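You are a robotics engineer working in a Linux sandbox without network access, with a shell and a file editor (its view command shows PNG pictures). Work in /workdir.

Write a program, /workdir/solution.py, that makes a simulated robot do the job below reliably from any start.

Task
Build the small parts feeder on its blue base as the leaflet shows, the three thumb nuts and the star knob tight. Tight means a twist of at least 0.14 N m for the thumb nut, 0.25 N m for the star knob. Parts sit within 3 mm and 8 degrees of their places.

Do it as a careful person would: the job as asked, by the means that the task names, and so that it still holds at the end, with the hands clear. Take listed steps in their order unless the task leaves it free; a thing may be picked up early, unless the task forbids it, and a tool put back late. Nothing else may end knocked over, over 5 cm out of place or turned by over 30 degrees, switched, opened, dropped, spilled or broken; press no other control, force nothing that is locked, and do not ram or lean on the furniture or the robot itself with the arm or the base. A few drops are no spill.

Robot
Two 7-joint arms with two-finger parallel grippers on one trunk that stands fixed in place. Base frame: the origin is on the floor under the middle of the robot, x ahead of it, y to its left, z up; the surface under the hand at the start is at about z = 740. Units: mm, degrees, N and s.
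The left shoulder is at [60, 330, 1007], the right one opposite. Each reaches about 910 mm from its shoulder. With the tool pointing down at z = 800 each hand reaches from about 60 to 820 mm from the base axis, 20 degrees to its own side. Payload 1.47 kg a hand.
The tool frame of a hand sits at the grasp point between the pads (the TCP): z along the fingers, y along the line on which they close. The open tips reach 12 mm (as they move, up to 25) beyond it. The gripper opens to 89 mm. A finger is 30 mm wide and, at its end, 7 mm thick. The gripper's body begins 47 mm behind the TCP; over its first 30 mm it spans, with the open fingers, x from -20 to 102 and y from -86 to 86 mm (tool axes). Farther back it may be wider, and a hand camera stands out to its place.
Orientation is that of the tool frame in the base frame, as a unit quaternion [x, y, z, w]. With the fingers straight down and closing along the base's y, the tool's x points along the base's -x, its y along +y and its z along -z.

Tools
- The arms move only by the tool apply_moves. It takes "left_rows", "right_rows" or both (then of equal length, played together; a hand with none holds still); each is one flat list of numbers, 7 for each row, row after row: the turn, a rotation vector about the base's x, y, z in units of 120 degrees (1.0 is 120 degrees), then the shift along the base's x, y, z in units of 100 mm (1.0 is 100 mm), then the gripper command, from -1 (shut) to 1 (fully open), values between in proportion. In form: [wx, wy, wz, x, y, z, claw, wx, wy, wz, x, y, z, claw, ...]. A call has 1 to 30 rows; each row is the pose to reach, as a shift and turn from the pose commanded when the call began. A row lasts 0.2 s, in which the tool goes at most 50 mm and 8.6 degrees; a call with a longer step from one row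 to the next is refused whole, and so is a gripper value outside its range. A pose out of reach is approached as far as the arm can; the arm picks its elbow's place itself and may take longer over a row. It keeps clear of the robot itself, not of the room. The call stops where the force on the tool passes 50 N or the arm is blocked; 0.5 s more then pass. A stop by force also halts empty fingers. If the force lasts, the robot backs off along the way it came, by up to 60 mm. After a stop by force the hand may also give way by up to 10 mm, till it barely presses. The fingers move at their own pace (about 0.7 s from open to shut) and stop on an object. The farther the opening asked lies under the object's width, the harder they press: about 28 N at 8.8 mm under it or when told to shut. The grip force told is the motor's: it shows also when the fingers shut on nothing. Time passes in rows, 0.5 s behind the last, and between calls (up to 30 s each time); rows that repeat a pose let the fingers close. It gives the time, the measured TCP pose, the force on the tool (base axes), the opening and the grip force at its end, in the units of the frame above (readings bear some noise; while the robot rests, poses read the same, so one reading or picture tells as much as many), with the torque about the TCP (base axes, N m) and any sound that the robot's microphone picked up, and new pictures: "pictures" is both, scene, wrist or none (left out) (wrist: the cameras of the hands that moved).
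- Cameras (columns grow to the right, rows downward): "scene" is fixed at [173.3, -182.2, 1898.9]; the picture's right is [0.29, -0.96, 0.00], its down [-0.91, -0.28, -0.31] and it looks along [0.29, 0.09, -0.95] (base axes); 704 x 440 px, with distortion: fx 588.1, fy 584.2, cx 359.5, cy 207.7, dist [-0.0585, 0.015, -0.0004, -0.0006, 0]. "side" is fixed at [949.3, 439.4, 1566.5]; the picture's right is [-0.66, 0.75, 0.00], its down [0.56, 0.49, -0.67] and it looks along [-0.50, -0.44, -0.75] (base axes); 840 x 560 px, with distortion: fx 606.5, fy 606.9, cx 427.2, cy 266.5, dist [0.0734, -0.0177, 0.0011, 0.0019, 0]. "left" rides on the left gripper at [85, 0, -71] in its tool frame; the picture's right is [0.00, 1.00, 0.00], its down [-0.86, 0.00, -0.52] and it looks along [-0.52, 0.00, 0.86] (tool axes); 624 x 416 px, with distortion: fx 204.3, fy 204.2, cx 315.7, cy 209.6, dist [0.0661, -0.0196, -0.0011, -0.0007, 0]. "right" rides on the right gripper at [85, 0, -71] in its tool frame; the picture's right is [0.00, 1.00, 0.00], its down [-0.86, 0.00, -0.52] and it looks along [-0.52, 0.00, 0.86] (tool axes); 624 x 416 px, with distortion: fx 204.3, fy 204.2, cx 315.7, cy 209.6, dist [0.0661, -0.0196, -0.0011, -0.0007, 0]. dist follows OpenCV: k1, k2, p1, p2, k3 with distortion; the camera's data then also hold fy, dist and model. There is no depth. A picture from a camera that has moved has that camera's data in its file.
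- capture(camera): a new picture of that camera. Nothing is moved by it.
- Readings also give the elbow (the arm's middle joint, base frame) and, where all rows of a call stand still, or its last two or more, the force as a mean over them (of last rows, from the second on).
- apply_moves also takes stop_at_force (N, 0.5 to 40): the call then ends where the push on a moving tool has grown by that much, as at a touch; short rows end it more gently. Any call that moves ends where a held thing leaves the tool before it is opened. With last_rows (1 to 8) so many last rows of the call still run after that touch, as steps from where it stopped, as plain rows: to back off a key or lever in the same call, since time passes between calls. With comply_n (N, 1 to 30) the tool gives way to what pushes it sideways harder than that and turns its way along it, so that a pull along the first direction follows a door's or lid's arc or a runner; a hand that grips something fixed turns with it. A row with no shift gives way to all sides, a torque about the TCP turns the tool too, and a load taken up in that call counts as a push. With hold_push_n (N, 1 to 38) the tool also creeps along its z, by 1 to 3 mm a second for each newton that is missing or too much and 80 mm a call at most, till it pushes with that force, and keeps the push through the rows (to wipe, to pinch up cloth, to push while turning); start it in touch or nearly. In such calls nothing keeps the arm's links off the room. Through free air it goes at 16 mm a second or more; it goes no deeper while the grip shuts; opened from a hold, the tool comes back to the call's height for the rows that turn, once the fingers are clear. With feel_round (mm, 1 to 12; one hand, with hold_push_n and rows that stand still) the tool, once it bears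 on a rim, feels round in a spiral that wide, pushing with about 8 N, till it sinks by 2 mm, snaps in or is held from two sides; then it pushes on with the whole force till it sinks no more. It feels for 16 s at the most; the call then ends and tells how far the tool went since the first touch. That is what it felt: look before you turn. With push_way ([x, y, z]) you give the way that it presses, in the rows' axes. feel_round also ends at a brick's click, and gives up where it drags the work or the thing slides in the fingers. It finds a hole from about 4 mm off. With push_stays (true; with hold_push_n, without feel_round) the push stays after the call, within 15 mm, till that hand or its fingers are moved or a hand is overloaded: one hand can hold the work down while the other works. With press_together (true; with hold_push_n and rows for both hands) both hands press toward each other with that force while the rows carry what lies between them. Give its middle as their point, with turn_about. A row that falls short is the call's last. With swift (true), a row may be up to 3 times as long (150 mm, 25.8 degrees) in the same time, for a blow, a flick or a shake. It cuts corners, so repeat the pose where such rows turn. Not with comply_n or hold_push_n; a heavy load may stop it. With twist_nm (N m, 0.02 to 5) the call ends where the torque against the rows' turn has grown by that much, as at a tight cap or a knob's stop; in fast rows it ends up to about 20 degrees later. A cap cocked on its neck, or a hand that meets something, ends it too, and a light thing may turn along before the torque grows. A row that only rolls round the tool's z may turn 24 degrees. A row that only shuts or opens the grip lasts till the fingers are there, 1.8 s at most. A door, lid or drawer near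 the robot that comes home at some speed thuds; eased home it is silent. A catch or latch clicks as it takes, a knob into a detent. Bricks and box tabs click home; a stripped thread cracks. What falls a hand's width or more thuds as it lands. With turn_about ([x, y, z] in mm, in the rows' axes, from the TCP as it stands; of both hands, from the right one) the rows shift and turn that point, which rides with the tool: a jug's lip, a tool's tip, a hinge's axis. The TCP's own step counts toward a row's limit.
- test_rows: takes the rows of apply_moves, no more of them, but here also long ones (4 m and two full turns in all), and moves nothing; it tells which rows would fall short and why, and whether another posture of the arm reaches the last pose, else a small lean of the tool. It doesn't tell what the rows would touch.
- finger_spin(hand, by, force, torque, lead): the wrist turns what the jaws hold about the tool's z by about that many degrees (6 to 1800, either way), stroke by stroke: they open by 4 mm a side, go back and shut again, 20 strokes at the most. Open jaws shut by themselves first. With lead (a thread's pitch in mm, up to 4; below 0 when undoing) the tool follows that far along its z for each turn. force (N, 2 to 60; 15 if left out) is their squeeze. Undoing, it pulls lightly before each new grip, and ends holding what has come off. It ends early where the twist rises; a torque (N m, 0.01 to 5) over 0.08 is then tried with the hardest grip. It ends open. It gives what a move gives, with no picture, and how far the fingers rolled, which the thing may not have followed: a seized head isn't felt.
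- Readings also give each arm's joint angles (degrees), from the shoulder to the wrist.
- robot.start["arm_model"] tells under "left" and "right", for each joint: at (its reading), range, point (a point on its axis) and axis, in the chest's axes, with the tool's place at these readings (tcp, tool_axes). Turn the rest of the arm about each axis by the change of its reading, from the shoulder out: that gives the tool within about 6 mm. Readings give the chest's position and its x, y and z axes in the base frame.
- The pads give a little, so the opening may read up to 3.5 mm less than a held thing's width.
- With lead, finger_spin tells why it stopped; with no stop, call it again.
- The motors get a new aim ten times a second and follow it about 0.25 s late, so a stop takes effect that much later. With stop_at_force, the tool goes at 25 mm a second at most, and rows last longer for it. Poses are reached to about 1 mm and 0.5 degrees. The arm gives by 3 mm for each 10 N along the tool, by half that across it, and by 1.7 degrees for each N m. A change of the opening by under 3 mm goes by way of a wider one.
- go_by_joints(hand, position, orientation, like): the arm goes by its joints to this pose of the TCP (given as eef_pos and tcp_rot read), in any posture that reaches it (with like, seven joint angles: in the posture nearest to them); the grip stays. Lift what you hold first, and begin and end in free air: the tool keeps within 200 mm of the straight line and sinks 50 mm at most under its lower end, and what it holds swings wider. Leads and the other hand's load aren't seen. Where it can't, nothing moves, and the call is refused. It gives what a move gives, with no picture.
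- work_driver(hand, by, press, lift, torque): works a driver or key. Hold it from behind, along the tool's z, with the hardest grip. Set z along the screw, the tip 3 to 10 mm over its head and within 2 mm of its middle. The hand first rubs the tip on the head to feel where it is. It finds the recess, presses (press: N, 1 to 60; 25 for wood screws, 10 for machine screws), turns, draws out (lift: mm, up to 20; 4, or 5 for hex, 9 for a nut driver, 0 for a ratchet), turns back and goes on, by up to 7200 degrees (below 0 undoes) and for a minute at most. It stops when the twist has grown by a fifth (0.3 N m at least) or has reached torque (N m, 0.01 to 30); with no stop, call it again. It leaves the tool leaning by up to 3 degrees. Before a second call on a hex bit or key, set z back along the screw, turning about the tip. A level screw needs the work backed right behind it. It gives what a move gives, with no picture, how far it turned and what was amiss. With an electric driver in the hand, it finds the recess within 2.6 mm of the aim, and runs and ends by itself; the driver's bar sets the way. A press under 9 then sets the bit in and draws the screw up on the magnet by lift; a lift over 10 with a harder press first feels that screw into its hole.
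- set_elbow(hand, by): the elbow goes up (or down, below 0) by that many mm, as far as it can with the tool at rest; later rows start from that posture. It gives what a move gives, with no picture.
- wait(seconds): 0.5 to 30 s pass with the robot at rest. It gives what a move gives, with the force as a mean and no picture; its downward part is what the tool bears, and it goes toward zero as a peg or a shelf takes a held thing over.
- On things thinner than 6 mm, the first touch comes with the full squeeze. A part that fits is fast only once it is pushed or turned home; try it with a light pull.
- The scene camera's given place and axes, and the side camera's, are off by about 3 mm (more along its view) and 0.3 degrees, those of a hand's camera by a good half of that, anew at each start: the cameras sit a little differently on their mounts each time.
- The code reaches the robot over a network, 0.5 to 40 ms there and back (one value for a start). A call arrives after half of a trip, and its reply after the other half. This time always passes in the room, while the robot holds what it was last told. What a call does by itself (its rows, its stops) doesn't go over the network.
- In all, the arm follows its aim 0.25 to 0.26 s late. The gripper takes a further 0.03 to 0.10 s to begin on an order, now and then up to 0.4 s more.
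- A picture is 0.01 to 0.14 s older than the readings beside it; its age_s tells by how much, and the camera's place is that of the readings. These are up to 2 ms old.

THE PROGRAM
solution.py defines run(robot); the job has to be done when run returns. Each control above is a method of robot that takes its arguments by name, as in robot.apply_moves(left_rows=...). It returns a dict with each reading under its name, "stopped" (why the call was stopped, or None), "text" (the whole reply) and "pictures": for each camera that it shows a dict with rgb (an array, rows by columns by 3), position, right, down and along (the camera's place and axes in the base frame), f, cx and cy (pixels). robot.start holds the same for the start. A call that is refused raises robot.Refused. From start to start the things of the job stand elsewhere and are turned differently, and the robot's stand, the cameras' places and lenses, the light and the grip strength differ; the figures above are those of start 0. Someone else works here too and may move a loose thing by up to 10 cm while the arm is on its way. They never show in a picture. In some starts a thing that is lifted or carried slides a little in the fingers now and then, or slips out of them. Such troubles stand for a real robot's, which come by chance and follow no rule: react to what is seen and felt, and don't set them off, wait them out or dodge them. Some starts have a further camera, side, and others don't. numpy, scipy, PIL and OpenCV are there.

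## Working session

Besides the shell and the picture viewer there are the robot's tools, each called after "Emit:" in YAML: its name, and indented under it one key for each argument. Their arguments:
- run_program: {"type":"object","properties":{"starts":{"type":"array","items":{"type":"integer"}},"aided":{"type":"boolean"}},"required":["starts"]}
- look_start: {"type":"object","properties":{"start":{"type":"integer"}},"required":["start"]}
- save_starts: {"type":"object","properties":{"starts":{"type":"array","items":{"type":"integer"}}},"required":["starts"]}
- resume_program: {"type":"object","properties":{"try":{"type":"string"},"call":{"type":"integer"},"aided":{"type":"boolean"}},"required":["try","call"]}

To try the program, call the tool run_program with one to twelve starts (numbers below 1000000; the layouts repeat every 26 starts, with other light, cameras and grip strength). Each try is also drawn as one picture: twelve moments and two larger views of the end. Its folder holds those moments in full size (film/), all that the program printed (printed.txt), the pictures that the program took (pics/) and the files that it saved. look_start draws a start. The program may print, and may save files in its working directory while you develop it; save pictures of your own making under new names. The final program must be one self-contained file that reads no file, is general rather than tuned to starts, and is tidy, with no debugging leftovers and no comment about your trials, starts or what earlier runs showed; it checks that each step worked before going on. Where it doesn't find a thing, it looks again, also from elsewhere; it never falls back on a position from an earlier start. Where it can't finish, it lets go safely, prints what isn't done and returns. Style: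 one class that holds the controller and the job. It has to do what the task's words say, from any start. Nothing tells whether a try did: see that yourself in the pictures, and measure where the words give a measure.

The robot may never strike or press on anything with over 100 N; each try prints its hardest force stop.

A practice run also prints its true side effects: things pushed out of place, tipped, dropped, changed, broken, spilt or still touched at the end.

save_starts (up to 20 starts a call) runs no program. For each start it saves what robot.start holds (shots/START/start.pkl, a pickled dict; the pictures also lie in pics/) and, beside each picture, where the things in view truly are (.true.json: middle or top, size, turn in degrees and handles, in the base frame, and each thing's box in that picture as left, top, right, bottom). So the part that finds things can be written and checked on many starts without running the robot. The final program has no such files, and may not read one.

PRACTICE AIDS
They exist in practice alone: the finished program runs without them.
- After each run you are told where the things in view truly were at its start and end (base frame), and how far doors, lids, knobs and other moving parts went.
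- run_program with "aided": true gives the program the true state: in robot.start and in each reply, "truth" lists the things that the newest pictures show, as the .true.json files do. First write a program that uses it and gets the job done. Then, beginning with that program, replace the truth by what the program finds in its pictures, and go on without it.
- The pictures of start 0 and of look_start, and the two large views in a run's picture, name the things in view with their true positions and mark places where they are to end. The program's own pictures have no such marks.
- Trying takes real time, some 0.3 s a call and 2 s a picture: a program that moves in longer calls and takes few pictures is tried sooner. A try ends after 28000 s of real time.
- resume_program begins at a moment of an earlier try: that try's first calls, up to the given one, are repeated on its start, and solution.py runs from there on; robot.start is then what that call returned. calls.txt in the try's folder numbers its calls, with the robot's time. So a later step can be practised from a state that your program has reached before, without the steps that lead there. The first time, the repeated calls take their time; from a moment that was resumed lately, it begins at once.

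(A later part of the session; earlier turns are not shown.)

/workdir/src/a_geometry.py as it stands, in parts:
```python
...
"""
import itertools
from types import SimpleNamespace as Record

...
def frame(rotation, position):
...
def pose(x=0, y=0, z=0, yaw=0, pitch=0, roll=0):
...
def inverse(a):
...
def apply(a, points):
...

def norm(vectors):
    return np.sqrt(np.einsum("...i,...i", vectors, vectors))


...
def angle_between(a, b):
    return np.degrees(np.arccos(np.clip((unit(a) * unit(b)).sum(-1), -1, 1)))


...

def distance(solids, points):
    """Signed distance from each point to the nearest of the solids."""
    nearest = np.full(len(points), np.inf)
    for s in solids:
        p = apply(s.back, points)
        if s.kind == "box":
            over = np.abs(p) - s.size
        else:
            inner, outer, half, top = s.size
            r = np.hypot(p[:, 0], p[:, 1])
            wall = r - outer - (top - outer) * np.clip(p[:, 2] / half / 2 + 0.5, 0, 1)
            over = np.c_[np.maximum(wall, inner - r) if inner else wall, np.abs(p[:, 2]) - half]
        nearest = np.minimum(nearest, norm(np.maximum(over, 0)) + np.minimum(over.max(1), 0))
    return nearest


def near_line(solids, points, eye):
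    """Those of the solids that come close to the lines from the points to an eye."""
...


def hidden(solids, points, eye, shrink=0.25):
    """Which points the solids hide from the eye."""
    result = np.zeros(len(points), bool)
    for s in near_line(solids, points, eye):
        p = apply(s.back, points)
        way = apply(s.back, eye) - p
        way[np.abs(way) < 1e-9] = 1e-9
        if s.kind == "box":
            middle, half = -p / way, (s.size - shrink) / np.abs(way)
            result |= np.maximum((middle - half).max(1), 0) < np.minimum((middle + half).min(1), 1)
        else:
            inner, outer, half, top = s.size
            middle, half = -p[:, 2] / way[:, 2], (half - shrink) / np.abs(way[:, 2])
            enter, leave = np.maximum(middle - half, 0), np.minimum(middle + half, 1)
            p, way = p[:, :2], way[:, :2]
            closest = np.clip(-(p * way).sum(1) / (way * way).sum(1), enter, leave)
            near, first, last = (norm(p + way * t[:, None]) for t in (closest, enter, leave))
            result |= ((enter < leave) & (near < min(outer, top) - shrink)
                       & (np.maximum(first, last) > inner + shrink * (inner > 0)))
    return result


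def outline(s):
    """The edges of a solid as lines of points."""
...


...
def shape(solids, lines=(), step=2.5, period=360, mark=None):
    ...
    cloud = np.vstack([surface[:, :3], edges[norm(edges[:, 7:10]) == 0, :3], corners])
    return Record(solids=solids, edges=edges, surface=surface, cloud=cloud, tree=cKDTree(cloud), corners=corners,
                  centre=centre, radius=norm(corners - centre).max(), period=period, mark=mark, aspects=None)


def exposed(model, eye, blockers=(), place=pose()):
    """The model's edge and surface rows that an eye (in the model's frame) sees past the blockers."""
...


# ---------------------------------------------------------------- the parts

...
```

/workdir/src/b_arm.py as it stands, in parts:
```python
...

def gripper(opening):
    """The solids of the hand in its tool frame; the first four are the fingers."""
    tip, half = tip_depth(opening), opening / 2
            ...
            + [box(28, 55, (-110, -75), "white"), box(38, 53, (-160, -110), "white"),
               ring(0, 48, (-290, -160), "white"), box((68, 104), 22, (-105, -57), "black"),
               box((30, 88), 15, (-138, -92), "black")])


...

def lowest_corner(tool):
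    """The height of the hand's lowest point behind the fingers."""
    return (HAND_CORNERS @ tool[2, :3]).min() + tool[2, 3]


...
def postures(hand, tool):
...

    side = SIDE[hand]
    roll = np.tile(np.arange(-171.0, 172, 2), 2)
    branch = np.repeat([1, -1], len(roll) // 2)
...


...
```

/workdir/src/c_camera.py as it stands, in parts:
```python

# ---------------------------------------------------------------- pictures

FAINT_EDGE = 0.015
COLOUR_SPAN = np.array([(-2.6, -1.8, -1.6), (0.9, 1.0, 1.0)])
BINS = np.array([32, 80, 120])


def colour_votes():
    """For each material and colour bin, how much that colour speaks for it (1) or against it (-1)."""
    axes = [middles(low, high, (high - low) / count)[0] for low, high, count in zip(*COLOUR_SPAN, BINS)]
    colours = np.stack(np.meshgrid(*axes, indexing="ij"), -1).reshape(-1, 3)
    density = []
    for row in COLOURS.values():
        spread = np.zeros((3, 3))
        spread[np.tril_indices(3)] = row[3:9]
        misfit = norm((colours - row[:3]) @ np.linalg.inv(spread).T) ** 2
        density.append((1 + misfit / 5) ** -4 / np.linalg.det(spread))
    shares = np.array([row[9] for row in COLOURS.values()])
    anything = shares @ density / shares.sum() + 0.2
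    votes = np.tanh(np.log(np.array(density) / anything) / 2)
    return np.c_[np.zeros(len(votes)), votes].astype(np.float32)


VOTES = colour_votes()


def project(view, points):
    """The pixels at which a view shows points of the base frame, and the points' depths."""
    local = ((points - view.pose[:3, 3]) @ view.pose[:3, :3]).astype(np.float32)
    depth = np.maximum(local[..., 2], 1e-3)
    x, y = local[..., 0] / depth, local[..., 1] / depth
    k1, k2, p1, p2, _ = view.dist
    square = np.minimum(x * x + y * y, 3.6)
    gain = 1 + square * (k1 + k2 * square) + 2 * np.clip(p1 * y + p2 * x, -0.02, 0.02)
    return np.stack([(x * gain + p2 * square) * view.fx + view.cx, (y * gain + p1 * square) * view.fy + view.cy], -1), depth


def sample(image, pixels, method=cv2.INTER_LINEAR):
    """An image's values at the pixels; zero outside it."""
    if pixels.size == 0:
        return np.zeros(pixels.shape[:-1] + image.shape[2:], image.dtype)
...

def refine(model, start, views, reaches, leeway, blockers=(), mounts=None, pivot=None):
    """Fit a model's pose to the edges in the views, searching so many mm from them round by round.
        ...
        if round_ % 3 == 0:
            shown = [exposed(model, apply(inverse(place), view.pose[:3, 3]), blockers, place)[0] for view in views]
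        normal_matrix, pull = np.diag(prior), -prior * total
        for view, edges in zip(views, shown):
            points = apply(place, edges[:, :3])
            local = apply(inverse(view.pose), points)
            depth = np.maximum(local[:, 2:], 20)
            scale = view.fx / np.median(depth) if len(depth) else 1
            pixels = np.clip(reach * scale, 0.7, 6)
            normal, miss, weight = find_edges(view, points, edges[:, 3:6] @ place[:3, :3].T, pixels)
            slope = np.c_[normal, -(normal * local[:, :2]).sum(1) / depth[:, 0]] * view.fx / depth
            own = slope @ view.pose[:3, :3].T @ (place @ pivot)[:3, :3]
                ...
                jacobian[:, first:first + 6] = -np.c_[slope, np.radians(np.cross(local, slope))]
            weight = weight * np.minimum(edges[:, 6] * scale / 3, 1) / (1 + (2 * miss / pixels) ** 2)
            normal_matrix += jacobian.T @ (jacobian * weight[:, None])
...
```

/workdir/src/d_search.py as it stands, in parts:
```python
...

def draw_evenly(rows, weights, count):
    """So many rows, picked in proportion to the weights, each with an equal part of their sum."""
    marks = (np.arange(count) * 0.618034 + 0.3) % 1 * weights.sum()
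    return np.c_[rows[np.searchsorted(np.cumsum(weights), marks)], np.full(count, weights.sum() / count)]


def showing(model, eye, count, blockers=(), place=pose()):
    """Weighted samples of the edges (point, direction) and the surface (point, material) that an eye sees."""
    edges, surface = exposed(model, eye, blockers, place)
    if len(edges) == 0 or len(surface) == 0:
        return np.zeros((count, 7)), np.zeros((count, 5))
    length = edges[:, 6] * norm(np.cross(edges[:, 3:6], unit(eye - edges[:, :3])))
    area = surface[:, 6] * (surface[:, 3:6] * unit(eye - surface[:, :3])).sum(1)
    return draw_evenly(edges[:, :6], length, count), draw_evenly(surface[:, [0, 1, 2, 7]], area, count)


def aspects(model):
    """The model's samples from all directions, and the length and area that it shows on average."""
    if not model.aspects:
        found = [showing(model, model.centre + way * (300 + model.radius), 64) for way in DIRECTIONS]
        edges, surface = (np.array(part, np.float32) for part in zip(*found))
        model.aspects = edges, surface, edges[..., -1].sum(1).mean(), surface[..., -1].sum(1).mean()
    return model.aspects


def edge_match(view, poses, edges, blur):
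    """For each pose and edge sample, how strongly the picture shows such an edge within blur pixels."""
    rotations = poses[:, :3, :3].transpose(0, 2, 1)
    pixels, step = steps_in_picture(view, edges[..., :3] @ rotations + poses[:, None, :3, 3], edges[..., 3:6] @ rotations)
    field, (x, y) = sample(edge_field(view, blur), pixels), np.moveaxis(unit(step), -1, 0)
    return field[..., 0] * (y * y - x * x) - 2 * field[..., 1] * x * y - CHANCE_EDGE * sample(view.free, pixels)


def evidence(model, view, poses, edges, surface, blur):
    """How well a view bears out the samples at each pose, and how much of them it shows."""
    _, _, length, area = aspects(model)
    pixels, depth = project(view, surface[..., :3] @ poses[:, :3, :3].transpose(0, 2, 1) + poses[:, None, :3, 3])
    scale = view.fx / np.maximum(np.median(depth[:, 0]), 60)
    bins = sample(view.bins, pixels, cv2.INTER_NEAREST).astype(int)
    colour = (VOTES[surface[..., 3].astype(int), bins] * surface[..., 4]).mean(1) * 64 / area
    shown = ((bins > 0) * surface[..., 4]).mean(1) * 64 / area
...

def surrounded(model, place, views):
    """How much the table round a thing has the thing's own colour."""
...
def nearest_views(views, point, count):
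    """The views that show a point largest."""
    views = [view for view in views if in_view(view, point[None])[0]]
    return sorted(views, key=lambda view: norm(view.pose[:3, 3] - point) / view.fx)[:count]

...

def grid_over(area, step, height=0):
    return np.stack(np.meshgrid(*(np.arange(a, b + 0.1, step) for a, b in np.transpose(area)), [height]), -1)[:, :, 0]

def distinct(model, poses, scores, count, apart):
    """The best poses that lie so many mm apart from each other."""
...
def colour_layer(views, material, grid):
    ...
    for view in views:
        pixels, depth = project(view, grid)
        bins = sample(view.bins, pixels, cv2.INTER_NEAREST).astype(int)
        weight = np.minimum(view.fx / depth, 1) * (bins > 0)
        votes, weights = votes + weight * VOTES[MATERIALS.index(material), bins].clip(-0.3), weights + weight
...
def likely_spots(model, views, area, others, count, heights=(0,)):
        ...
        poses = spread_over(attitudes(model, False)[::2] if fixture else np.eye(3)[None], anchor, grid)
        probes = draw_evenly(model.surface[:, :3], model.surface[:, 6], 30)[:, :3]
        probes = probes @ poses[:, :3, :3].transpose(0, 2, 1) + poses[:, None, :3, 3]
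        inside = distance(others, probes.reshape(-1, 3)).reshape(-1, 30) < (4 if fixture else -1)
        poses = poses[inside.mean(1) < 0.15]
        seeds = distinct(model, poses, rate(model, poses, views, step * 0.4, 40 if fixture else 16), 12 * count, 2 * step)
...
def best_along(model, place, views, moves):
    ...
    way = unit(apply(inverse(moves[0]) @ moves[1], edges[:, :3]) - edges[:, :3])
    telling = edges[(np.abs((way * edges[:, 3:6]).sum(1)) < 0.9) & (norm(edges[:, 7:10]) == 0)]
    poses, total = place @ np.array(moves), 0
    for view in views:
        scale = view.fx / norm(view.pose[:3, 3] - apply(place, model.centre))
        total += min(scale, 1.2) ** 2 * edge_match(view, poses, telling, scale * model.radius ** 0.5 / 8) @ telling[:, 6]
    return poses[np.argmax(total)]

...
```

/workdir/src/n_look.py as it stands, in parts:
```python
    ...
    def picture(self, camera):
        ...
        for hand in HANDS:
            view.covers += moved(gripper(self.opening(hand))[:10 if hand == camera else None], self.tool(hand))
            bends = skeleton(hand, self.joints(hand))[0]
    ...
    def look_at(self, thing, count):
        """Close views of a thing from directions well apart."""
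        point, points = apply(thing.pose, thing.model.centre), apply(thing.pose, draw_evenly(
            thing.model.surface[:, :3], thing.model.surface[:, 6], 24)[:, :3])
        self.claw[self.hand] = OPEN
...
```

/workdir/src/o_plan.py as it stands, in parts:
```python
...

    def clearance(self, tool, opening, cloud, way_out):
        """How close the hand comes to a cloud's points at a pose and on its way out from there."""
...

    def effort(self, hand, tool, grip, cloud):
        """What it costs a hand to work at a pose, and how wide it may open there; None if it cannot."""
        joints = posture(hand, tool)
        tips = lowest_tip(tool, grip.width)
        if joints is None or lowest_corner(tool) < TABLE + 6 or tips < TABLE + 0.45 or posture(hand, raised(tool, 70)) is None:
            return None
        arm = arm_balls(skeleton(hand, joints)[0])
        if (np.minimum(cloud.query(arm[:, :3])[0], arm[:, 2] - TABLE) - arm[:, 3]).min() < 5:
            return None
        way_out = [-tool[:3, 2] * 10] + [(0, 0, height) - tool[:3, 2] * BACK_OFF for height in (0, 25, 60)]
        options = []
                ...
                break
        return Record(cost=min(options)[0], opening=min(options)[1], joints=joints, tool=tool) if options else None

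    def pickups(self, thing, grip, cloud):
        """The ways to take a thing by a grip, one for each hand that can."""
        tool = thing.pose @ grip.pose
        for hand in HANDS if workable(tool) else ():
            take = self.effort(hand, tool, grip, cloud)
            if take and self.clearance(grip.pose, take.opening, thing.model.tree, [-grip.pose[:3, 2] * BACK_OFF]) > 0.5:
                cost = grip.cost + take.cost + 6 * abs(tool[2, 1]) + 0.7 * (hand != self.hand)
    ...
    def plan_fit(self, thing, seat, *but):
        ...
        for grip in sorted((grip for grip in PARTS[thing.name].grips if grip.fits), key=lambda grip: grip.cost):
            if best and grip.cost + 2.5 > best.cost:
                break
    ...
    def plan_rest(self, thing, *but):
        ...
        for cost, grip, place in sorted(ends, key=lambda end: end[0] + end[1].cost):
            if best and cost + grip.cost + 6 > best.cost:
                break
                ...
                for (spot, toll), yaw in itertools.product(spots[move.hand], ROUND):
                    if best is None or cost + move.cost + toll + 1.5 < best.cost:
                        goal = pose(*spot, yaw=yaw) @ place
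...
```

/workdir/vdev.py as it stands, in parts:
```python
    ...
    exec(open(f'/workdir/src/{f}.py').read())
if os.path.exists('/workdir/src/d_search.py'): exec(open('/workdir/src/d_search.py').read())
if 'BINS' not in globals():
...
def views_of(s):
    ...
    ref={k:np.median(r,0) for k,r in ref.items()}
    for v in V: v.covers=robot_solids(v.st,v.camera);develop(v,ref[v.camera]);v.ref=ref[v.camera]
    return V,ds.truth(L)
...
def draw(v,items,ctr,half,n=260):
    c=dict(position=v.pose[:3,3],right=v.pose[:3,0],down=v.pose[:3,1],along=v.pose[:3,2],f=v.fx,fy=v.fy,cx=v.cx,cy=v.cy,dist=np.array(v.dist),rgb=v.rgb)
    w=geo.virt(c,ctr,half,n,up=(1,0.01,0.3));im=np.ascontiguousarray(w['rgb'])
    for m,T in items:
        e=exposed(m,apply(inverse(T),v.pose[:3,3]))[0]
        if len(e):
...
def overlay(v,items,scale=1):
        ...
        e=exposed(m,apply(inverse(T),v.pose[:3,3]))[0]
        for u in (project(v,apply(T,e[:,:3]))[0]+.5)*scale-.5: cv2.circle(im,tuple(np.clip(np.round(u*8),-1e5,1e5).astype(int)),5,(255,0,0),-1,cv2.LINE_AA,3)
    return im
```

```bash
cd /workdir && export OMP_NUM_THREADS=1 OPENBLAS_NUM_THREADS=1; cp -r src src_old1; python3 - <<'E'
p='src/a_geometry.py';s=open(p).read()
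a=s.index('def distance(solids');b=s.index('def near_line(')
s=s[:a]+'''def distance(solids, points):
    """Signed distance from each point to the nearest of the solids."""
    nearest, points = np.full(len(points), np.inf), np.transpose(points)
    for s in solids:
        p = s.back[:3, :3] @ points + s.back[:3, 3:]
        if s.kind == "box":
            over = np.abs(p) - s.size[:, None]
        else:
            inner, outer, half, top = s.size
            r = np.sqrt(p[0] ** 2 + p[1] ** 2)
            wall = r - outer - (top - outer) * np.clip(p[2] / half / 2 + 0.5, 0, 1)
            over = np.array([np.maximum(wall, inner - r) if inner else wall, np.abs(p[2]) - half])
        nearest = np.minimum(nearest, np.sqrt((np.maximum(over, 0) ** 2).sum(0)) + np.minimum(over.max(0), 0))
    return nearest


'''+s[b:]
a=s.index('def hidden(solids');b=s.index('def outline(')
s=s[:a]+'''def hidden(solids, points, eye, shrink=0.25):
    """Which points the solids hide from the eye."""
    result, rays = np.zeros(len(points), bool), (points - eye).T + 1e-7
    for s in near_line(solids, points, eye):
        start, way = apply(s.back, eye)[:, None], s.back[:3, :3] @ rays
        if s.kind == "box":
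            middle, half = -start / way, (s.size[:, None] - shrink) / np.abs(way)
            result |= np.maximum((middle - half).max(0), 0) < np.minimum((middle + half).min(0), 1)
        else:
            inner, outer, half, top = s.size
            middle, half = -start[2] / way[2], (half - shrink) / np.abs(way[2])
            enter, leave = np.maximum(middle - half, 0), np.minimum(middle + half, 1)
            a, b, c = way[0] ** 2 + way[1] ** 2, start[:2, 0] @ way[:2], (start[:2] ** 2).sum()
            near, first, last = ((a * t + 2 * b) * t + c for t in (np.minimum(np.maximum(-b / a, enter), leave), enter, leave))
            result |= ((enter < leave) & (near < (min(outer, top) - shrink) ** 2)
                       & (np.maximum(first, last) > (inner + shrink) ** 2 * (inner > 0)))
    return result


'''+s[b:]
a=s.index('def exposed(model');b=s.index('# ---------------------------------------------------------------- the parts')
s=s[:a]+'''def unhidden(model, rows, eye, blockers, place):
    """The rows of a model whose points an eye (in the model's frame) sees past the model and the blockers."""
    rows = rows[~hidden(model.solids, rows[:, :3], eye)]
    return rows[~hidden(blockers, apply(place, rows[:, :3]), apply(place, eye))]


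def seen_edges(model, eye, blockers=(), place=pose()):
    edges, way = model.edges, eye - model.edges[:, :3]
    return unhidden(model, edges[np.abs(dot(way, edges[:, 7:10])) <= np.abs(dot(way, edges[:, 10:]))], eye, blockers, place)


def seen_surface(model, eye, blockers=(), place=pose()):
    surface = model.surface
    return unhidden(model, surface[dot(eye - surface[:, :3], surface[:, 3:6]) > 0], eye, blockers, place)


'''+s[b:]
s=s.replace('''def norm(vectors):
    return np.sqrt(np.einsum("...i,...i", vectors, vectors))
''','''def dot(a, b):
    return np.einsum("...i,...i", a, b)


def norm(vectors):
    return np.sqrt(dot(vectors, vectors))
''')
s=s.replace("(unit(a) * unit(b)).sum(-1)","dot(unit(a), unit(b))")
s=s.replace("import itertools\n","import functools\nimport itertools\n")
open(p,'w').write(s)

p='src/b_arm.py';s=open(p).read()
s=s.replace('''def gripper(opening):
    """The solids of the hand in its tool frame; the first four are the fingers."""''','''@functools.lru_cache
def gripper(opening):
    """The boxes of the hand in its tool frame: pairs for the fingers, then the body, the wrist and the camera."""''')
s=s.replace('''ring(0, 48, (-290, -160), "white")''','''box(44, 44, (-290, -160), "white")''')
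s=s.replace('''

def lowest_corner(tool):''','''

def finger_room(opening, points):
    """The least distance of the hand from points in its tool frame, up to 10 mm."""
    x, y, z = np.abs(points[:, 0]), np.abs(points[:, 1]), points[:, 2]
    points = points[(y < opening / 2 + 20) & (x < 26) & (z < 35) | (y < 95) & (x < 114) & (z < -10) & ((x < 32) | (z < -47))]
    middles, halves = (np.array(part)[..., None] for part in zip(*((s.place[:3, 3], s.size) for s in gripper(opening))))
    over = np.abs(points.T - middles) - halves
    return (np.sqrt((np.maximum(over, 0) ** 2).sum(1)) + np.minimum(over.max(1), 0)).min(initial=10)


def lowest_corner(tool):''')
s=s.replace("middles, halves = (","centres, halves = (").replace("np.abs(points.T - middles)","np.abs(points.T - centres)")
s=s.replace("np.arange(-171.0, 172, 2)","np.arange(-171.0, 172, 3)")
open(p,'w').write(s)

p='src/o_plan.py';s=open(p).read()
a=s.index('    def clearance(');b=s.index('    def effort(')
s=s[:a]+s[b:]
a=s.index('        way_out = [');b=s.index('        return Record(cost=min(options)')
s=s[:a]+'''        points, options = apply(inverse(tool), cloud.data[norm(cloud.data - apply(tool, (0, 0, -90))) < 200]), []
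        back = np.array([0, 0, BACK_OFF])
        passed = np.vstack([points + way for way in (0, back / 2, back, back - 25 * tool[2, :3], back - 60 * tool[2, :3])])
        shut = finger_room(grip.width, points)
        for gap in (7, 4, 2.5) if shut > 0.4 else ():
            room = min(shut, finger_room(grip.width + 2 * gap, passed))
            if room > 0.4:
                options.append((strain(joints) / 2 + 4 / (0.5 + room) + 4 / gap + 1 / (0.5 + tips - TABLE), grip.width + 2 * gap))
            if room > min(3, shut - 0.1):
                break
'''+s[b:]
s=s.replace('''            if take and self.clearance(grip.pose, take.opening, thing.model.tree, [-grip.pose[:3, 2] * BACK_OFF]) > 0.5:''','''            if take and finger_room(take.opening, np.vstack([own, own + (0, 0, BACK_OFF)])) > 0.5:''')
s=s.replace('''        tool = thing.pose @ grip.pose
        for hand in HANDS if''','''        tool, own = thing.pose @ grip.pose, apply(inverse(grip.pose), thing.model.cloud)
        for hand in HANDS if''')
s=s.replace("if best and grip.cost + 2.5 > best.cost:","if best and grip.cost > best.grip.cost and grip.cost + 4 > best.cost:")
s=s.replace("if best and cost + grip.cost + 6 > best.cost:","if best and cost + grip.cost + 8 > best.cost:")
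s=s.replace("cost + move.cost + toll + 1.5 < best.cost","cost + move.cost + toll + 2.5 < best.cost")
s=s.replace('''        joints = posture(hand, tool)
        tips = lowest_tip(tool, grip.width)
        if joints is None or lowest_corner(tool) < TABLE + 6 or tips < TABLE + 0.45 or posture(hand, raised(tool, 70)) is None:
            return None
''','''        tips = lowest_tip(tool, grip.width)
        joints = posture(hand, tool) if lowest_corner(tool) > TABLE + 6 and tips > TABLE + 0.45 else None
        if joints is None or posture(hand, raised(tool, 70)) is None:
            return None
''')
open(p,'w').write(s)
p='src/a_geometry.py';s=open(p).read()
s=s.replace('''cloud=cloud, tree=cKDTree(cloud), corners=corners,
                  centre=centre, radius''','''cloud=cloud, corners=corners, centre=centre,
                  radius''')
open(p,'w').write(s)

p='src/c_camera.py';s=open(p).read()
a=s.index('def refine(');tail=s[a:]
tail=tail.replace("shown = [exposed(model, apply(inverse(place), view.pose[:3, 3]), blockers, place)[0] for view in views]","shown = [seen_edges(model, apply(inverse(place), view.pose[:3, 3]), blockers, place) for view in views]")
tail=tail.replace("view.fx","view.focal").replace("np.median(depth) if","depth.mean() if")
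tail=tail.replace('''            points = apply(place, edges[:, :3])
''','''            stride = 1 + len(edges) // 250 * int(reach > 1)
            edges = edges[::stride]
            points = apply(place, edges[:, :3])
''').replace("weight = weight * np.minimum(","weight = weight * stride * np.minimum(")
tail=tail.replace("-(normal * local[:, :2]).sum(1)","-dot(normal, local[:, :2])")
s='''

# ---------------------------------------------------------------- pictures

FAINT_EDGE = 0.015
STORED = 8000
BINS = np.array([24, 48, 56])
FINE_COLOUR = np.array([3, 0.25, 0.15], np.float32)
COLOUR_SPAN = np.arcsinh(np.array([(-2.6, -1.8, -1.6), (0.9, 1.0, 1.0)], np.float32) / FINE_COLOUR)


def colour_votes():
    """For each material and colour bin, how much that colour speaks for it (1) or against it (-1).
    The bins are finest near the table's colour; bin 0 is for pixels that show the robot."""
    axes = [middles(low, high, (high - low) / count)[0] for low, high, count in zip(*COLOUR_SPAN, BINS)]
    colours = np.sinh(np.stack(np.meshgrid(*axes, indexing="ij"), -1).reshape(-1, 3)) * FINE_COLOUR
    density = []
    for row in COLOURS.values():
        spread = np.zeros((3, 3))
        spread[np.tril_indices(3)] = row[3:9]
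        misfit = norm((colours - row[:3]) @ np.linalg.inv(spread).T) ** 2
        density.append((1 + misfit / 5) ** -4 / np.linalg.det(spread))
    shares = np.array([row[9] for row in COLOURS.values()])
    anything = shares @ density / shares.sum() + 0.2
    votes = np.tanh(np.log(np.array(density) / anything) / 2)
    return np.c_[np.zeros(len(votes)), votes].astype(np.float32)


VOTES = colour_votes()


def project(view, points):
    """The columns, rows and depths at which a view shows points of the base frame."""
    x, y, z = np.moveaxis((points - view.pose[:3, 3]) @ (view.pose[:3, :3] @ view.lens.T), -1, 0)
    depth = np.maximum(z, 1)
    return x / depth, y / depth, depth


def sample(image, columns, rows, method=cv2.INTER_NEAREST):
    """An image's values at the pixels; zero outside it."""
    if columns.size == 0:
        return np.zeros(columns.shape + image.shape[2:], image.dtype)
    tables = (np.asarray(table, np.float32).reshape(-1, columns.shape[-1]) for table in (columns, rows))
    return cv2.remap(image, *tables, method).reshape(columns.shape + image.shape[2:])


def bare_view(camera, picture):
    """A picture freed from its distortion, with its lens and place."""
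    axes = Rotation.from_matrix(np.array([picture[key] for key in ("right", "down", "along")]).T).as_matrix()
    given, rgb = frame(axes, picture["position"]), picture["rgb"]
    lens = np.array([(picture["f"], 0, picture["cx"]), (0, picture.get("fy", picture["f"]), picture["cy"]), (0, 0, 1)])
    tables = cv2.initUndistortRectifyMap(lens, np.array(picture.get("dist", [0] * 5), float), None, lens, rgb.shape[1::-1], cv2.CV_32F)
    return Record(camera=camera, given=given, pose=given, lens=lens, focal=lens[0, 0],
                  rgb=cv2.remap(rgb, *tables, cv2.INTER_LANCZOS4, borderMode=cv2.BORDER_REPLICATE),
                  free=cv2.remap(np.ones(rgb.shape[:2], np.uint8), *tables, cv2.INTER_NEAREST))


def grid_over(area, step, height=0):
    return np.stack(np.meshgrid(*(np.arange(a, b + 0.1, step) for a, b in np.transpose(area)), [height]), -1)[:, :, 0]


def table_colour(view):
    """The colour of the table top as this camera shows it."""
    colours = sample(view.rgb, *project(view, grid_over([(280, -450), (750, 450)], 8, TABLE))[:2]).reshape(-1, 3).astype(float)
    colours = colours[colours[:, 1] > 50]
    warmth = colours[:, 0] / (colours[:, 2] + 1)
    return np.median(colours[warmth > np.percentile(warmth, 55)], 0)


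def uncovered(view, solids):
    """1 where none of the solids shows in the picture, else 0."""
    size = view.free.shape[::-1]
    grid = grid_over([(1.5, 1.5), size], 4, 1)
    far = apply(view.pose, unit(grid.reshape(-1, 3) @ np.linalg.inv(view.lens).T) * 2000)
    covered = hidden(solids, far, view.pose[:3, 3], shrink=-1).reshape(grid.shape[:2])
    return 1 - cv2.resize(covered.astype(np.uint8), size, interpolation=cv2.INTER_NEAREST)


def develop(view, table):
    """Replace a view's pixels by colour bins, gradients and an edge field, leaving out what the robot covers.
    Colours are brightness, redness and blueness against the table's, as logarithms."""
    view.free *= uncovered(view, view.covers)
    smooth = cv2.GaussianBlur(view.rgb.astype(np.float32), (0, 0), 0.6) / table.astype(np.float32)
    red, green, blue = cv2.split(np.log(smooth + np.float32(0.05)))
    bins = [np.clip((np.arcsinh(feature / fine) - low) / (high - low) * int(count), 0, int(count) - 1).astype(np.uint16)
            for feature, fine, low, high, count in zip((green, red - green, blue - green), FINE_COLOUR, *COLOUR_SPAN, BINS)]
    view.bins = (1 + (bins[0] * int(BINS[1]) + bins[1]) * int(BINS[2]) + bins[2]) * view.free
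    level = cv2.blur(sum(cv2.split(smooth)) / 3, (9, 9))[..., None] + 0.2
    dx, dy = (cv2.Sobel(smooth, -1, i, 1 - i, scale=1 / 8) / level for i in (1, 0))
    cosine, sine = (dot(dx, dx) - dot(dy, dy)) / 3, dot(dx, dy) * 2 / 3
    strength = np.sqrt(cv2.magnitude(cosine, sine)) + 1e-6
    crisp = (strength - cv2.blur(cv2.erode(strength, np.ones((5, 5))), (5, 5))).clip(0) ** 2
    gain = view.free * crisp / (crisp + FAINT_EDGE ** 2) / cv2.dilate(strength, np.ones((3, 3))) ** 2
    view.dx, view.dy, field = ((part * STORED).astype(np.int16) for part in (dx, dy, cv2.merge([cosine * gain, sine * gain])))
    view.fields, view.rgb = {0: field}, None
    return view


def edge_field(view, columns, rows, blur):
    """At pixels: edge strength times the cosine and sine of twice its direction, spread over about blur pixels."""
    sigma = 0 if blur < 0.85 else 2 ** round(np.log2(blur))
    shrink = max(sigma, 1)
    if sigma not in view.fields:
        field = cv2.GaussianBlur(view.fields[0].astype(np.float32), (0, 0), sigma)[::shrink, ::shrink] * (1 + sigma ** 2) ** 0.5
        view.fields[sigma] = (field / np.maximum(norm(field)[..., None] / (0.6 * STORED), 1)).astype(np.int16)
    return sample(view.fields[sigma], columns / shrink, rows / shrink, cv2.INTER_LINEAR) * np.float32(1 / STORED)


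def find_edges(view, points, directions, reach):
    """For points on a model's edges: the picture's normal there, the way along it to the
    nearest edge that runs alike, and how sure that is. Reach is in pixels."""
    pixels = np.array(project(view, points)[:2])
    tangent = unit((np.array(project(view, points + directions)[:2]) - pixels).T).T
    normal = np.array([-tangent[1], tangent[0]])
    offsets = np.linspace(-2 * reach - 1, 2 * reach + 1, 8 + 2 * round(2.5 * reach))
    probes = (pixels[..., None] + normal[..., None] * offsets).astype(np.float32)
    dx, dy = (sample(image, *probes, cv2.INTER_CUBIC if reach < 2 else cv2.INTER_LINEAR) for image in (view.dx, view.dy))
    across, along = (norm(dx * x + dy * y) for x, y in np.float32([normal, tangent])[..., None, None] / STORED)
    left, middle, right = across[:, :-2], across[:, 1:-1], across[:, 2:]
    peak = (middle >= left) & (middle > right)
    fine = offsets[1:-1] + (offsets[1] - offsets[0]) * peak * (right - left) / (2 * np.maximum(2 * middle - left - right, 1e-9))
    strength = np.maximum(middle - 2 * along[:, 1:-1], 0) * peak * sample(view.free, *probes)[:, 1:-1]
    weight = strength / (strength + 3 * FAINT_EDGE) * np.exp(-0.5 * (fine / reach) ** 2)
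    best = np.arange(len(points)), weight.argmax(1)
    return normal.T, fine[best], weight[best]


'''+tail
open(p,'w').write(s)

p='src/d_search.py';s=open(p).read()
a=s.index('def draw_evenly(');b=s.index('def surrounded(')
s=s[:a]+'''def draw_evenly(rows, weights, count):
    """So many rows, picked in proportion to the weights."""
    marks = (np.arange(count) * 0.618034 + 0.3) % 1 * weights.sum()
    return rows[np.searchsorted(np.cumsum(weights), marks)] if len(rows) else np.zeros((count, rows.shape[1]))


def surface_points(model, count):
    return draw_evenly(model.surface[:, :3], model.surface[:, 6], count)


def homogeneous(vectors, last):
    return np.vstack([vectors.T, np.full(len(vectors), last)]).astype(np.float32)


def sketch(model, eye, count, blockers=(), place=pose()):
    """Samples of what an eye sees of a model: surface points, edge points and edge directions; the
    surface points' materials; and the whole area and length that the samples stand for."""
    edges, surface = seen_edges(model, eye, blockers, place), seen_surface(model, eye, blockers, place)
    length = edges[:, 6] * np.sqrt(1.000001 - dot(edges[:, 3:6], unit(eye - edges[:, :3])) ** 2)
    area = surface[:, 6] * dot(surface[:, 3:6], unit(eye - surface[:, :3]))
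    edges, surface = draw_evenly(edges, length, count), draw_evenly(surface, area, count)
    samples = np.array([homogeneous(surface[:, :3], 1), homogeneous(edges[:, :3], 1), homogeneous(edges[:, 3:6], 0)])
    return samples, surface[:, 7].astype(np.int32), np.array([area.sum(), length.sum()])


def aspects(model):
    """The model's sketches from all directions, and their mean area and length."""
    if not model.aspects:
        sketches = [sketch(model, model.centre + way * (300 + model.radius), 64) for way in DIRECTIONS]
        samples, materials, sizes = map(np.array, zip(*sketches))
        model.aspects = samples, materials, sizes, sizes.mean(0)
    return model.aspects


def in_picture(view, poses, samples):
    """Homogeneous picture coordinates of groups of samples, for each pose."""
    return np.moveaxis((view.lens @ inverse(view.pose)[:3] @ poses).astype(np.float32)[:, None] @ samples, 0, 2)


def edge_match(view, points, directions, blur):
    """For each pose, how strongly the picture shows the sampled edges within blur pixels."""
    columns, rows = points[:2] / np.maximum(points[2], 1)
    x, y = directions[0] - columns * directions[2], directions[1] - rows * directions[2]
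    field = edge_field(view, columns, rows, blur)
    return ((field[..., 0] * (y * y - x * x) - 2 * field[..., 1] * x * y) / (x * x + y * y + 1e-6)).mean(1)


def evidence(model, view, poses, samples, materials, sizes, blur):
    """How well a view bears out a sketch at each pose, and how much of the model it shows."""
    surface, points, directions = in_picture(view, poses, samples)
    scale = view.focal / max(surface[2, :, 0].mean(), 60)
    bins = sample(view.bins, *surface[:2] / np.maximum(surface[2], 1))
    area, length = np.transpose(sizes / aspects(model)[3]) * min(scale, 1.2) ** 2
    colour, shown = VOTES.take(materials * VOTES.shape[1] + bins).mean(1), (bins > 0).mean(1)
    lines = edge_match(view, points, directions, blur * scale) - CHANCE_EDGE * shown
    return 2 * lines * length + colour * area, shown * area


def rate(model, poses, views, blur, count=64):
    """The evidence for each of many poses; edges may be about blur mm off."""
    samples, materials, sizes, _ = aspects(model)
    total, centres = np.zeros(len(poses)), poses[:, :3, :3] @ model.centre + poses[:, :3, 3]
    for view in views:
        columns, rows, depth = project(view, centres)
        margin, (height, width) = model.radius * view.focal / depth / 2, view.free.shape
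        inside = np.flatnonzero((np.minimum(columns, rows) > -margin) & (np.maximum(columns - width, rows - height) < margin) & (depth > 40))
        for first in range(0, len(inside), 600):
            chosen = inside[first:first + 600]
            way = (view.pose[:3, 3] - centres[chosen])[:, None] @ poses[chosen, :3, :3]
            side = (way[:, 0] @ DIRECTIONS.T).argmax(1)
            total[chosen] += evidence(model, view, poses[chosen], samples[side, ..., :count], materials[side, :count], sizes[side], blur)[0]
    return total


def judge(model, place, views, blockers=(), blur=0.3):
    """The evidence for one pose with all that hides it taken into account, and how much of it shows."""
    total = np.zeros(2)
    for view in views:
        seen = sketch(model, apply(inverse(place), view.pose[:3, 3]), 256, blockers, place)
        total += np.ravel(evidence(model, view, place[None], *seen, blur))
    return total


'''+s[b:]
s=s.replace('''    views = [view for view in views if in_view(view, point[None])[0]]
    return sorted(views, key=lambda view: norm(view.pose[:3, 3] - point) / view.fx)[:count]''','''    views = [view for view in views if sample(view.free, *project(view, point[None])[:2])[0]]
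    return sorted(views, key=lambda view: norm(view.pose[:3, 3] - point) / view.focal)[:count]''')
a=s.index('def grid_over(');b=s.index('def distinct(');s=s[:a]+s[b:]
s=s.replace('''        pixels, depth = project(view, grid)
        bins = sample(view.bins, pixels, cv2.INTER_NEAREST).astype(int)
        weight = np.minimum(view.fx / depth, 1) * (bins > 0)''','''        columns, rows, depth = project(view, grid)
        bins = sample(view.bins, columns, rows)
        weight = np.minimum(view.focal / depth, 1) * (bins > 0)''')
s=s.replace('''        probes = draw_evenly(model.surface[:, :3], model.surface[:, 6], 30)[:, :3]
        probes = probes @ poses[:, :3, :3].transpose(0, 2, 1) + poses[:, None, :3, 3]
        inside = distance(others, probes.reshape(-1, 3)).reshape(-1, 30) < (4 if fixture else -1)
''','''        probes = surface_points(model, int(model.radius / 10)) @ poses[:, :3, :3].transpose(0, 2, 1) + poses[:, None, :3, 3]
        inside = distance(others, probes.reshape(-1, 3)).reshape(len(poses), -1) < (4 if fixture else -1)
''')
s=s.replace('''    telling = edges[(np.abs((way * edges[:, 3:6]).sum(1)) < 0.9) & (norm(edges[:, 7:10]) == 0)]
    poses, total = place @ np.array(moves), 0
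    for view in views:
        scale = view.fx / norm(view.pose[:3, 3] - apply(place, model.centre))
        total += min(scale, 1.2) ** 2 * edge_match(view, poses, telling, scale * model.radius ** 0.5 / 8) @ telling[:, 6]
''','''    telling = draw_evenly(edges, edges[:, 6] * (np.abs(dot(way, edges[:, 3:6])) < 0.9) * (norm(edges[:, 7:10]) == 0), 150)
    samples = np.array([homogeneous(telling[:, :3], 1), homogeneous(telling[:, 3:6], 0)])
    poses, total = place @ np.array(moves), 0
    for view in views:
        scale = view.focal / norm(view.pose[:3, 3] - apply(place, model.centre))
        total += min(scale, 1.2) ** 2 * edge_match(view, *in_picture(view, poses, samples), scale * model.radius ** 0.5 / 8)
''')
open(p,'w').write(s)
p='src/n_look.py';s=open(p).read()
s=s.replace('''apply(thing.pose, draw_evenly(
            thing.model.surface[:, :3], thing.model.surface[:, 6], 24)[:, :3])''','''apply(thing.pose, surface_points(thing.model, 24))''')
s=s.replace("gripper(self.opening(hand))","gripper(round(self.opening(hand)))")
open(p,'w').write(s)
p='vdev.py';s=open(p).read()
s=s.replace("v.covers=robot_solids(v.st,v.camera);develop(v,ref[v.camera]);","v.covers=robot_solids(v.st,v.camera);k=v.rgb;develop(v,ref[v.camera]);v.rgb=k if v is V[0] else None;")
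s=s.replace("exposed(m,apply(inverse(T),v.pose[:3,3]))[0]","seen_edges(m,apply(inverse(T),v.pose[:3,3]))")
s=s.replace("(project(v,apply(T,e[:,:3]))[0]+.5)","(np.transpose(project(v,apply(T,e[:,:3]))[:2])+.5)")
s=s.replace("f=v.fx,fy=v.fy,cx=v.cx,cy=v.cy,dist=np.array(v.dist)","f=v.lens[0,0],fy=v.lens[1,1],cx=v.lens[0,2],cy=v.lens[1,2],dist=np.zeros(5)")
open(p,'w').write(s)
E
python3 build.py; NOSIDE=1 python3 -m cProfile -s tottime ev.py 49 2>&1 | head -48
```

```text
1623 lines
49 [[315.0, -570.0], [980.0, 615.0]] 
  feeder base: q1.78 e0.7 t0/0 y0;  next [] (2.2+2.9s)
  leaflet: q0.71 [377.2 121.8  -0.1] -7.4 t0;  next [] (2.7+1.1s)
  drive cover: q1.41 e0.5 t0/0 y0;  next [0.18, 0.13] (1.3+0.9s)
  feeder bowl: q1.07 e1.7 t0/0 y-1;  next [0.19] (1.8+2.4s)
  drive plate: q1.34 e2.2 t0/0 y-1;  next [0.53] (1.9+2.9s)
  holders: q1.13 [-1.1 -0.6 -0.1] 0.1 t0;  next [-0.14] (4.6+5.6s)
  magnet coil: q1.37 e1.5 t0/0 y-0;  next [-0.72] (0.5+2.9s)
  spring pack: q0.83 e0.8 t0/0 y1; q0.80 e1.6 t0/0 y-0; q0.79 e1.0 t0/0 y-2;  next [-0.08] (0.5+10.2s)
  light gate: q1.33 e0.9 t29/31 y0;  next [-0.13, -0.37] (0.8+5.4s)
  track wiper: q1.12 e0.3 t87/90 y0;  next [-0.05, -0.53] (0.8+3.5s)
  air jet: q1.43 e0.7 t90/90 y0;  next [-0.48, -0.48] (0.7+3.8s)
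  thumb nut: q1.35 e0.3 t174/180 y0; q1.29 e1.7 t0/0 y0; q1.01 e1.4 t0/0 y0;  next [0.1, -0.11] (0.8+9.2s)
  centre cone: q1.70 e1.4 t0/0 y0;  next [0.5, -0.51] (0.8+3.3s)
  star knob: q0.43 [-58.2 349.9   1.2] -8.4 t14;  next [0.4, 0.3] (0.8+6.0s)
  clamp washer: q1.17 e0.7 t0/0 y0;  next [] (0.0+0.7s) 81
peak MB 332
         8695611 function calls (8680923 primitive calls) in 86.786 seconds

   Ordered by: internal time

   ncalls  tottime  percall  cumtime  percall filename:lineno(function)
    46790    9.250    0.000    9.250    0.000 {remap}
    25218    8.648    0.000   18.223    0.001 <string>:161(hidden)
    11233    4.238    0.000   15.996    0.001 <string>:109(find_edges)
    26925    4.144    0.000    5.258    0.000 <string>:32(project)
      378    3.482    0.009   27.566    0.073 <string>:69(rate)
     6291    3.286    0.001    8.546    0.001 <string>:50(edge_match)
   280333    2.982    0.000    2.982    0.000 {method 'reduce' of 'numpy.ufunc' objects}
   169135    2.820    0.000    2.820    0.000 {built-in method numpy._core._multiarray_umath.c_einsum}
      363    2.752    0.008   33.671    0.093 <string>:128(refine)
   166263    2.322    0.000    2.455    0.000 <string>:46(apply)
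     6291    2.206    0.000    3.086    0.000 <string>:45(in_picture)
     6111    2.166    0.000   16.258    0.003 <string>:58(evidence)
    25218    1.941    0.000    5.492    0.000 <string>:150(near_line)
      931    1.784    0.002    2.247    0.002 <string>:134(distance)
       76    1.591    0.021    5.550    0.073 <string>:148(colour_layer)
   131332    1.408    0.000    1.408    0.000 <string>:174(<genexpr>)
    55356    1.215    0.000    3.260    0.000 _methods.py:117(_mean)
    23463    1.164    0.000    1.509    0.000 _index_tricks_impl.py:344(__getitem__)
    33699    1.142    0.000    2.456    0.000 <string>:118(<genexpr>)
   169135    1.092    0.000    4.472    0.000 <string>:69(dot)
   134407    1.050    0.000    1.514    0.000 numeric.py:1420(normalize_axis_tuple)
      174    1.021    0.006    1.021    0.006 {GaussianBlur}
    12599    0.955    0.000   19.324    0.002 <string>:262(unhidden)
     6291    0.902    0.000    4.744    0.001 <string>:99(edge_field)
    67179    0.811    0.000    2.690    0.000 numeric.py:1482(moveaxis)
   164926    0.710    0.000    0.710    0.000 {built-in method numpy.array}
```

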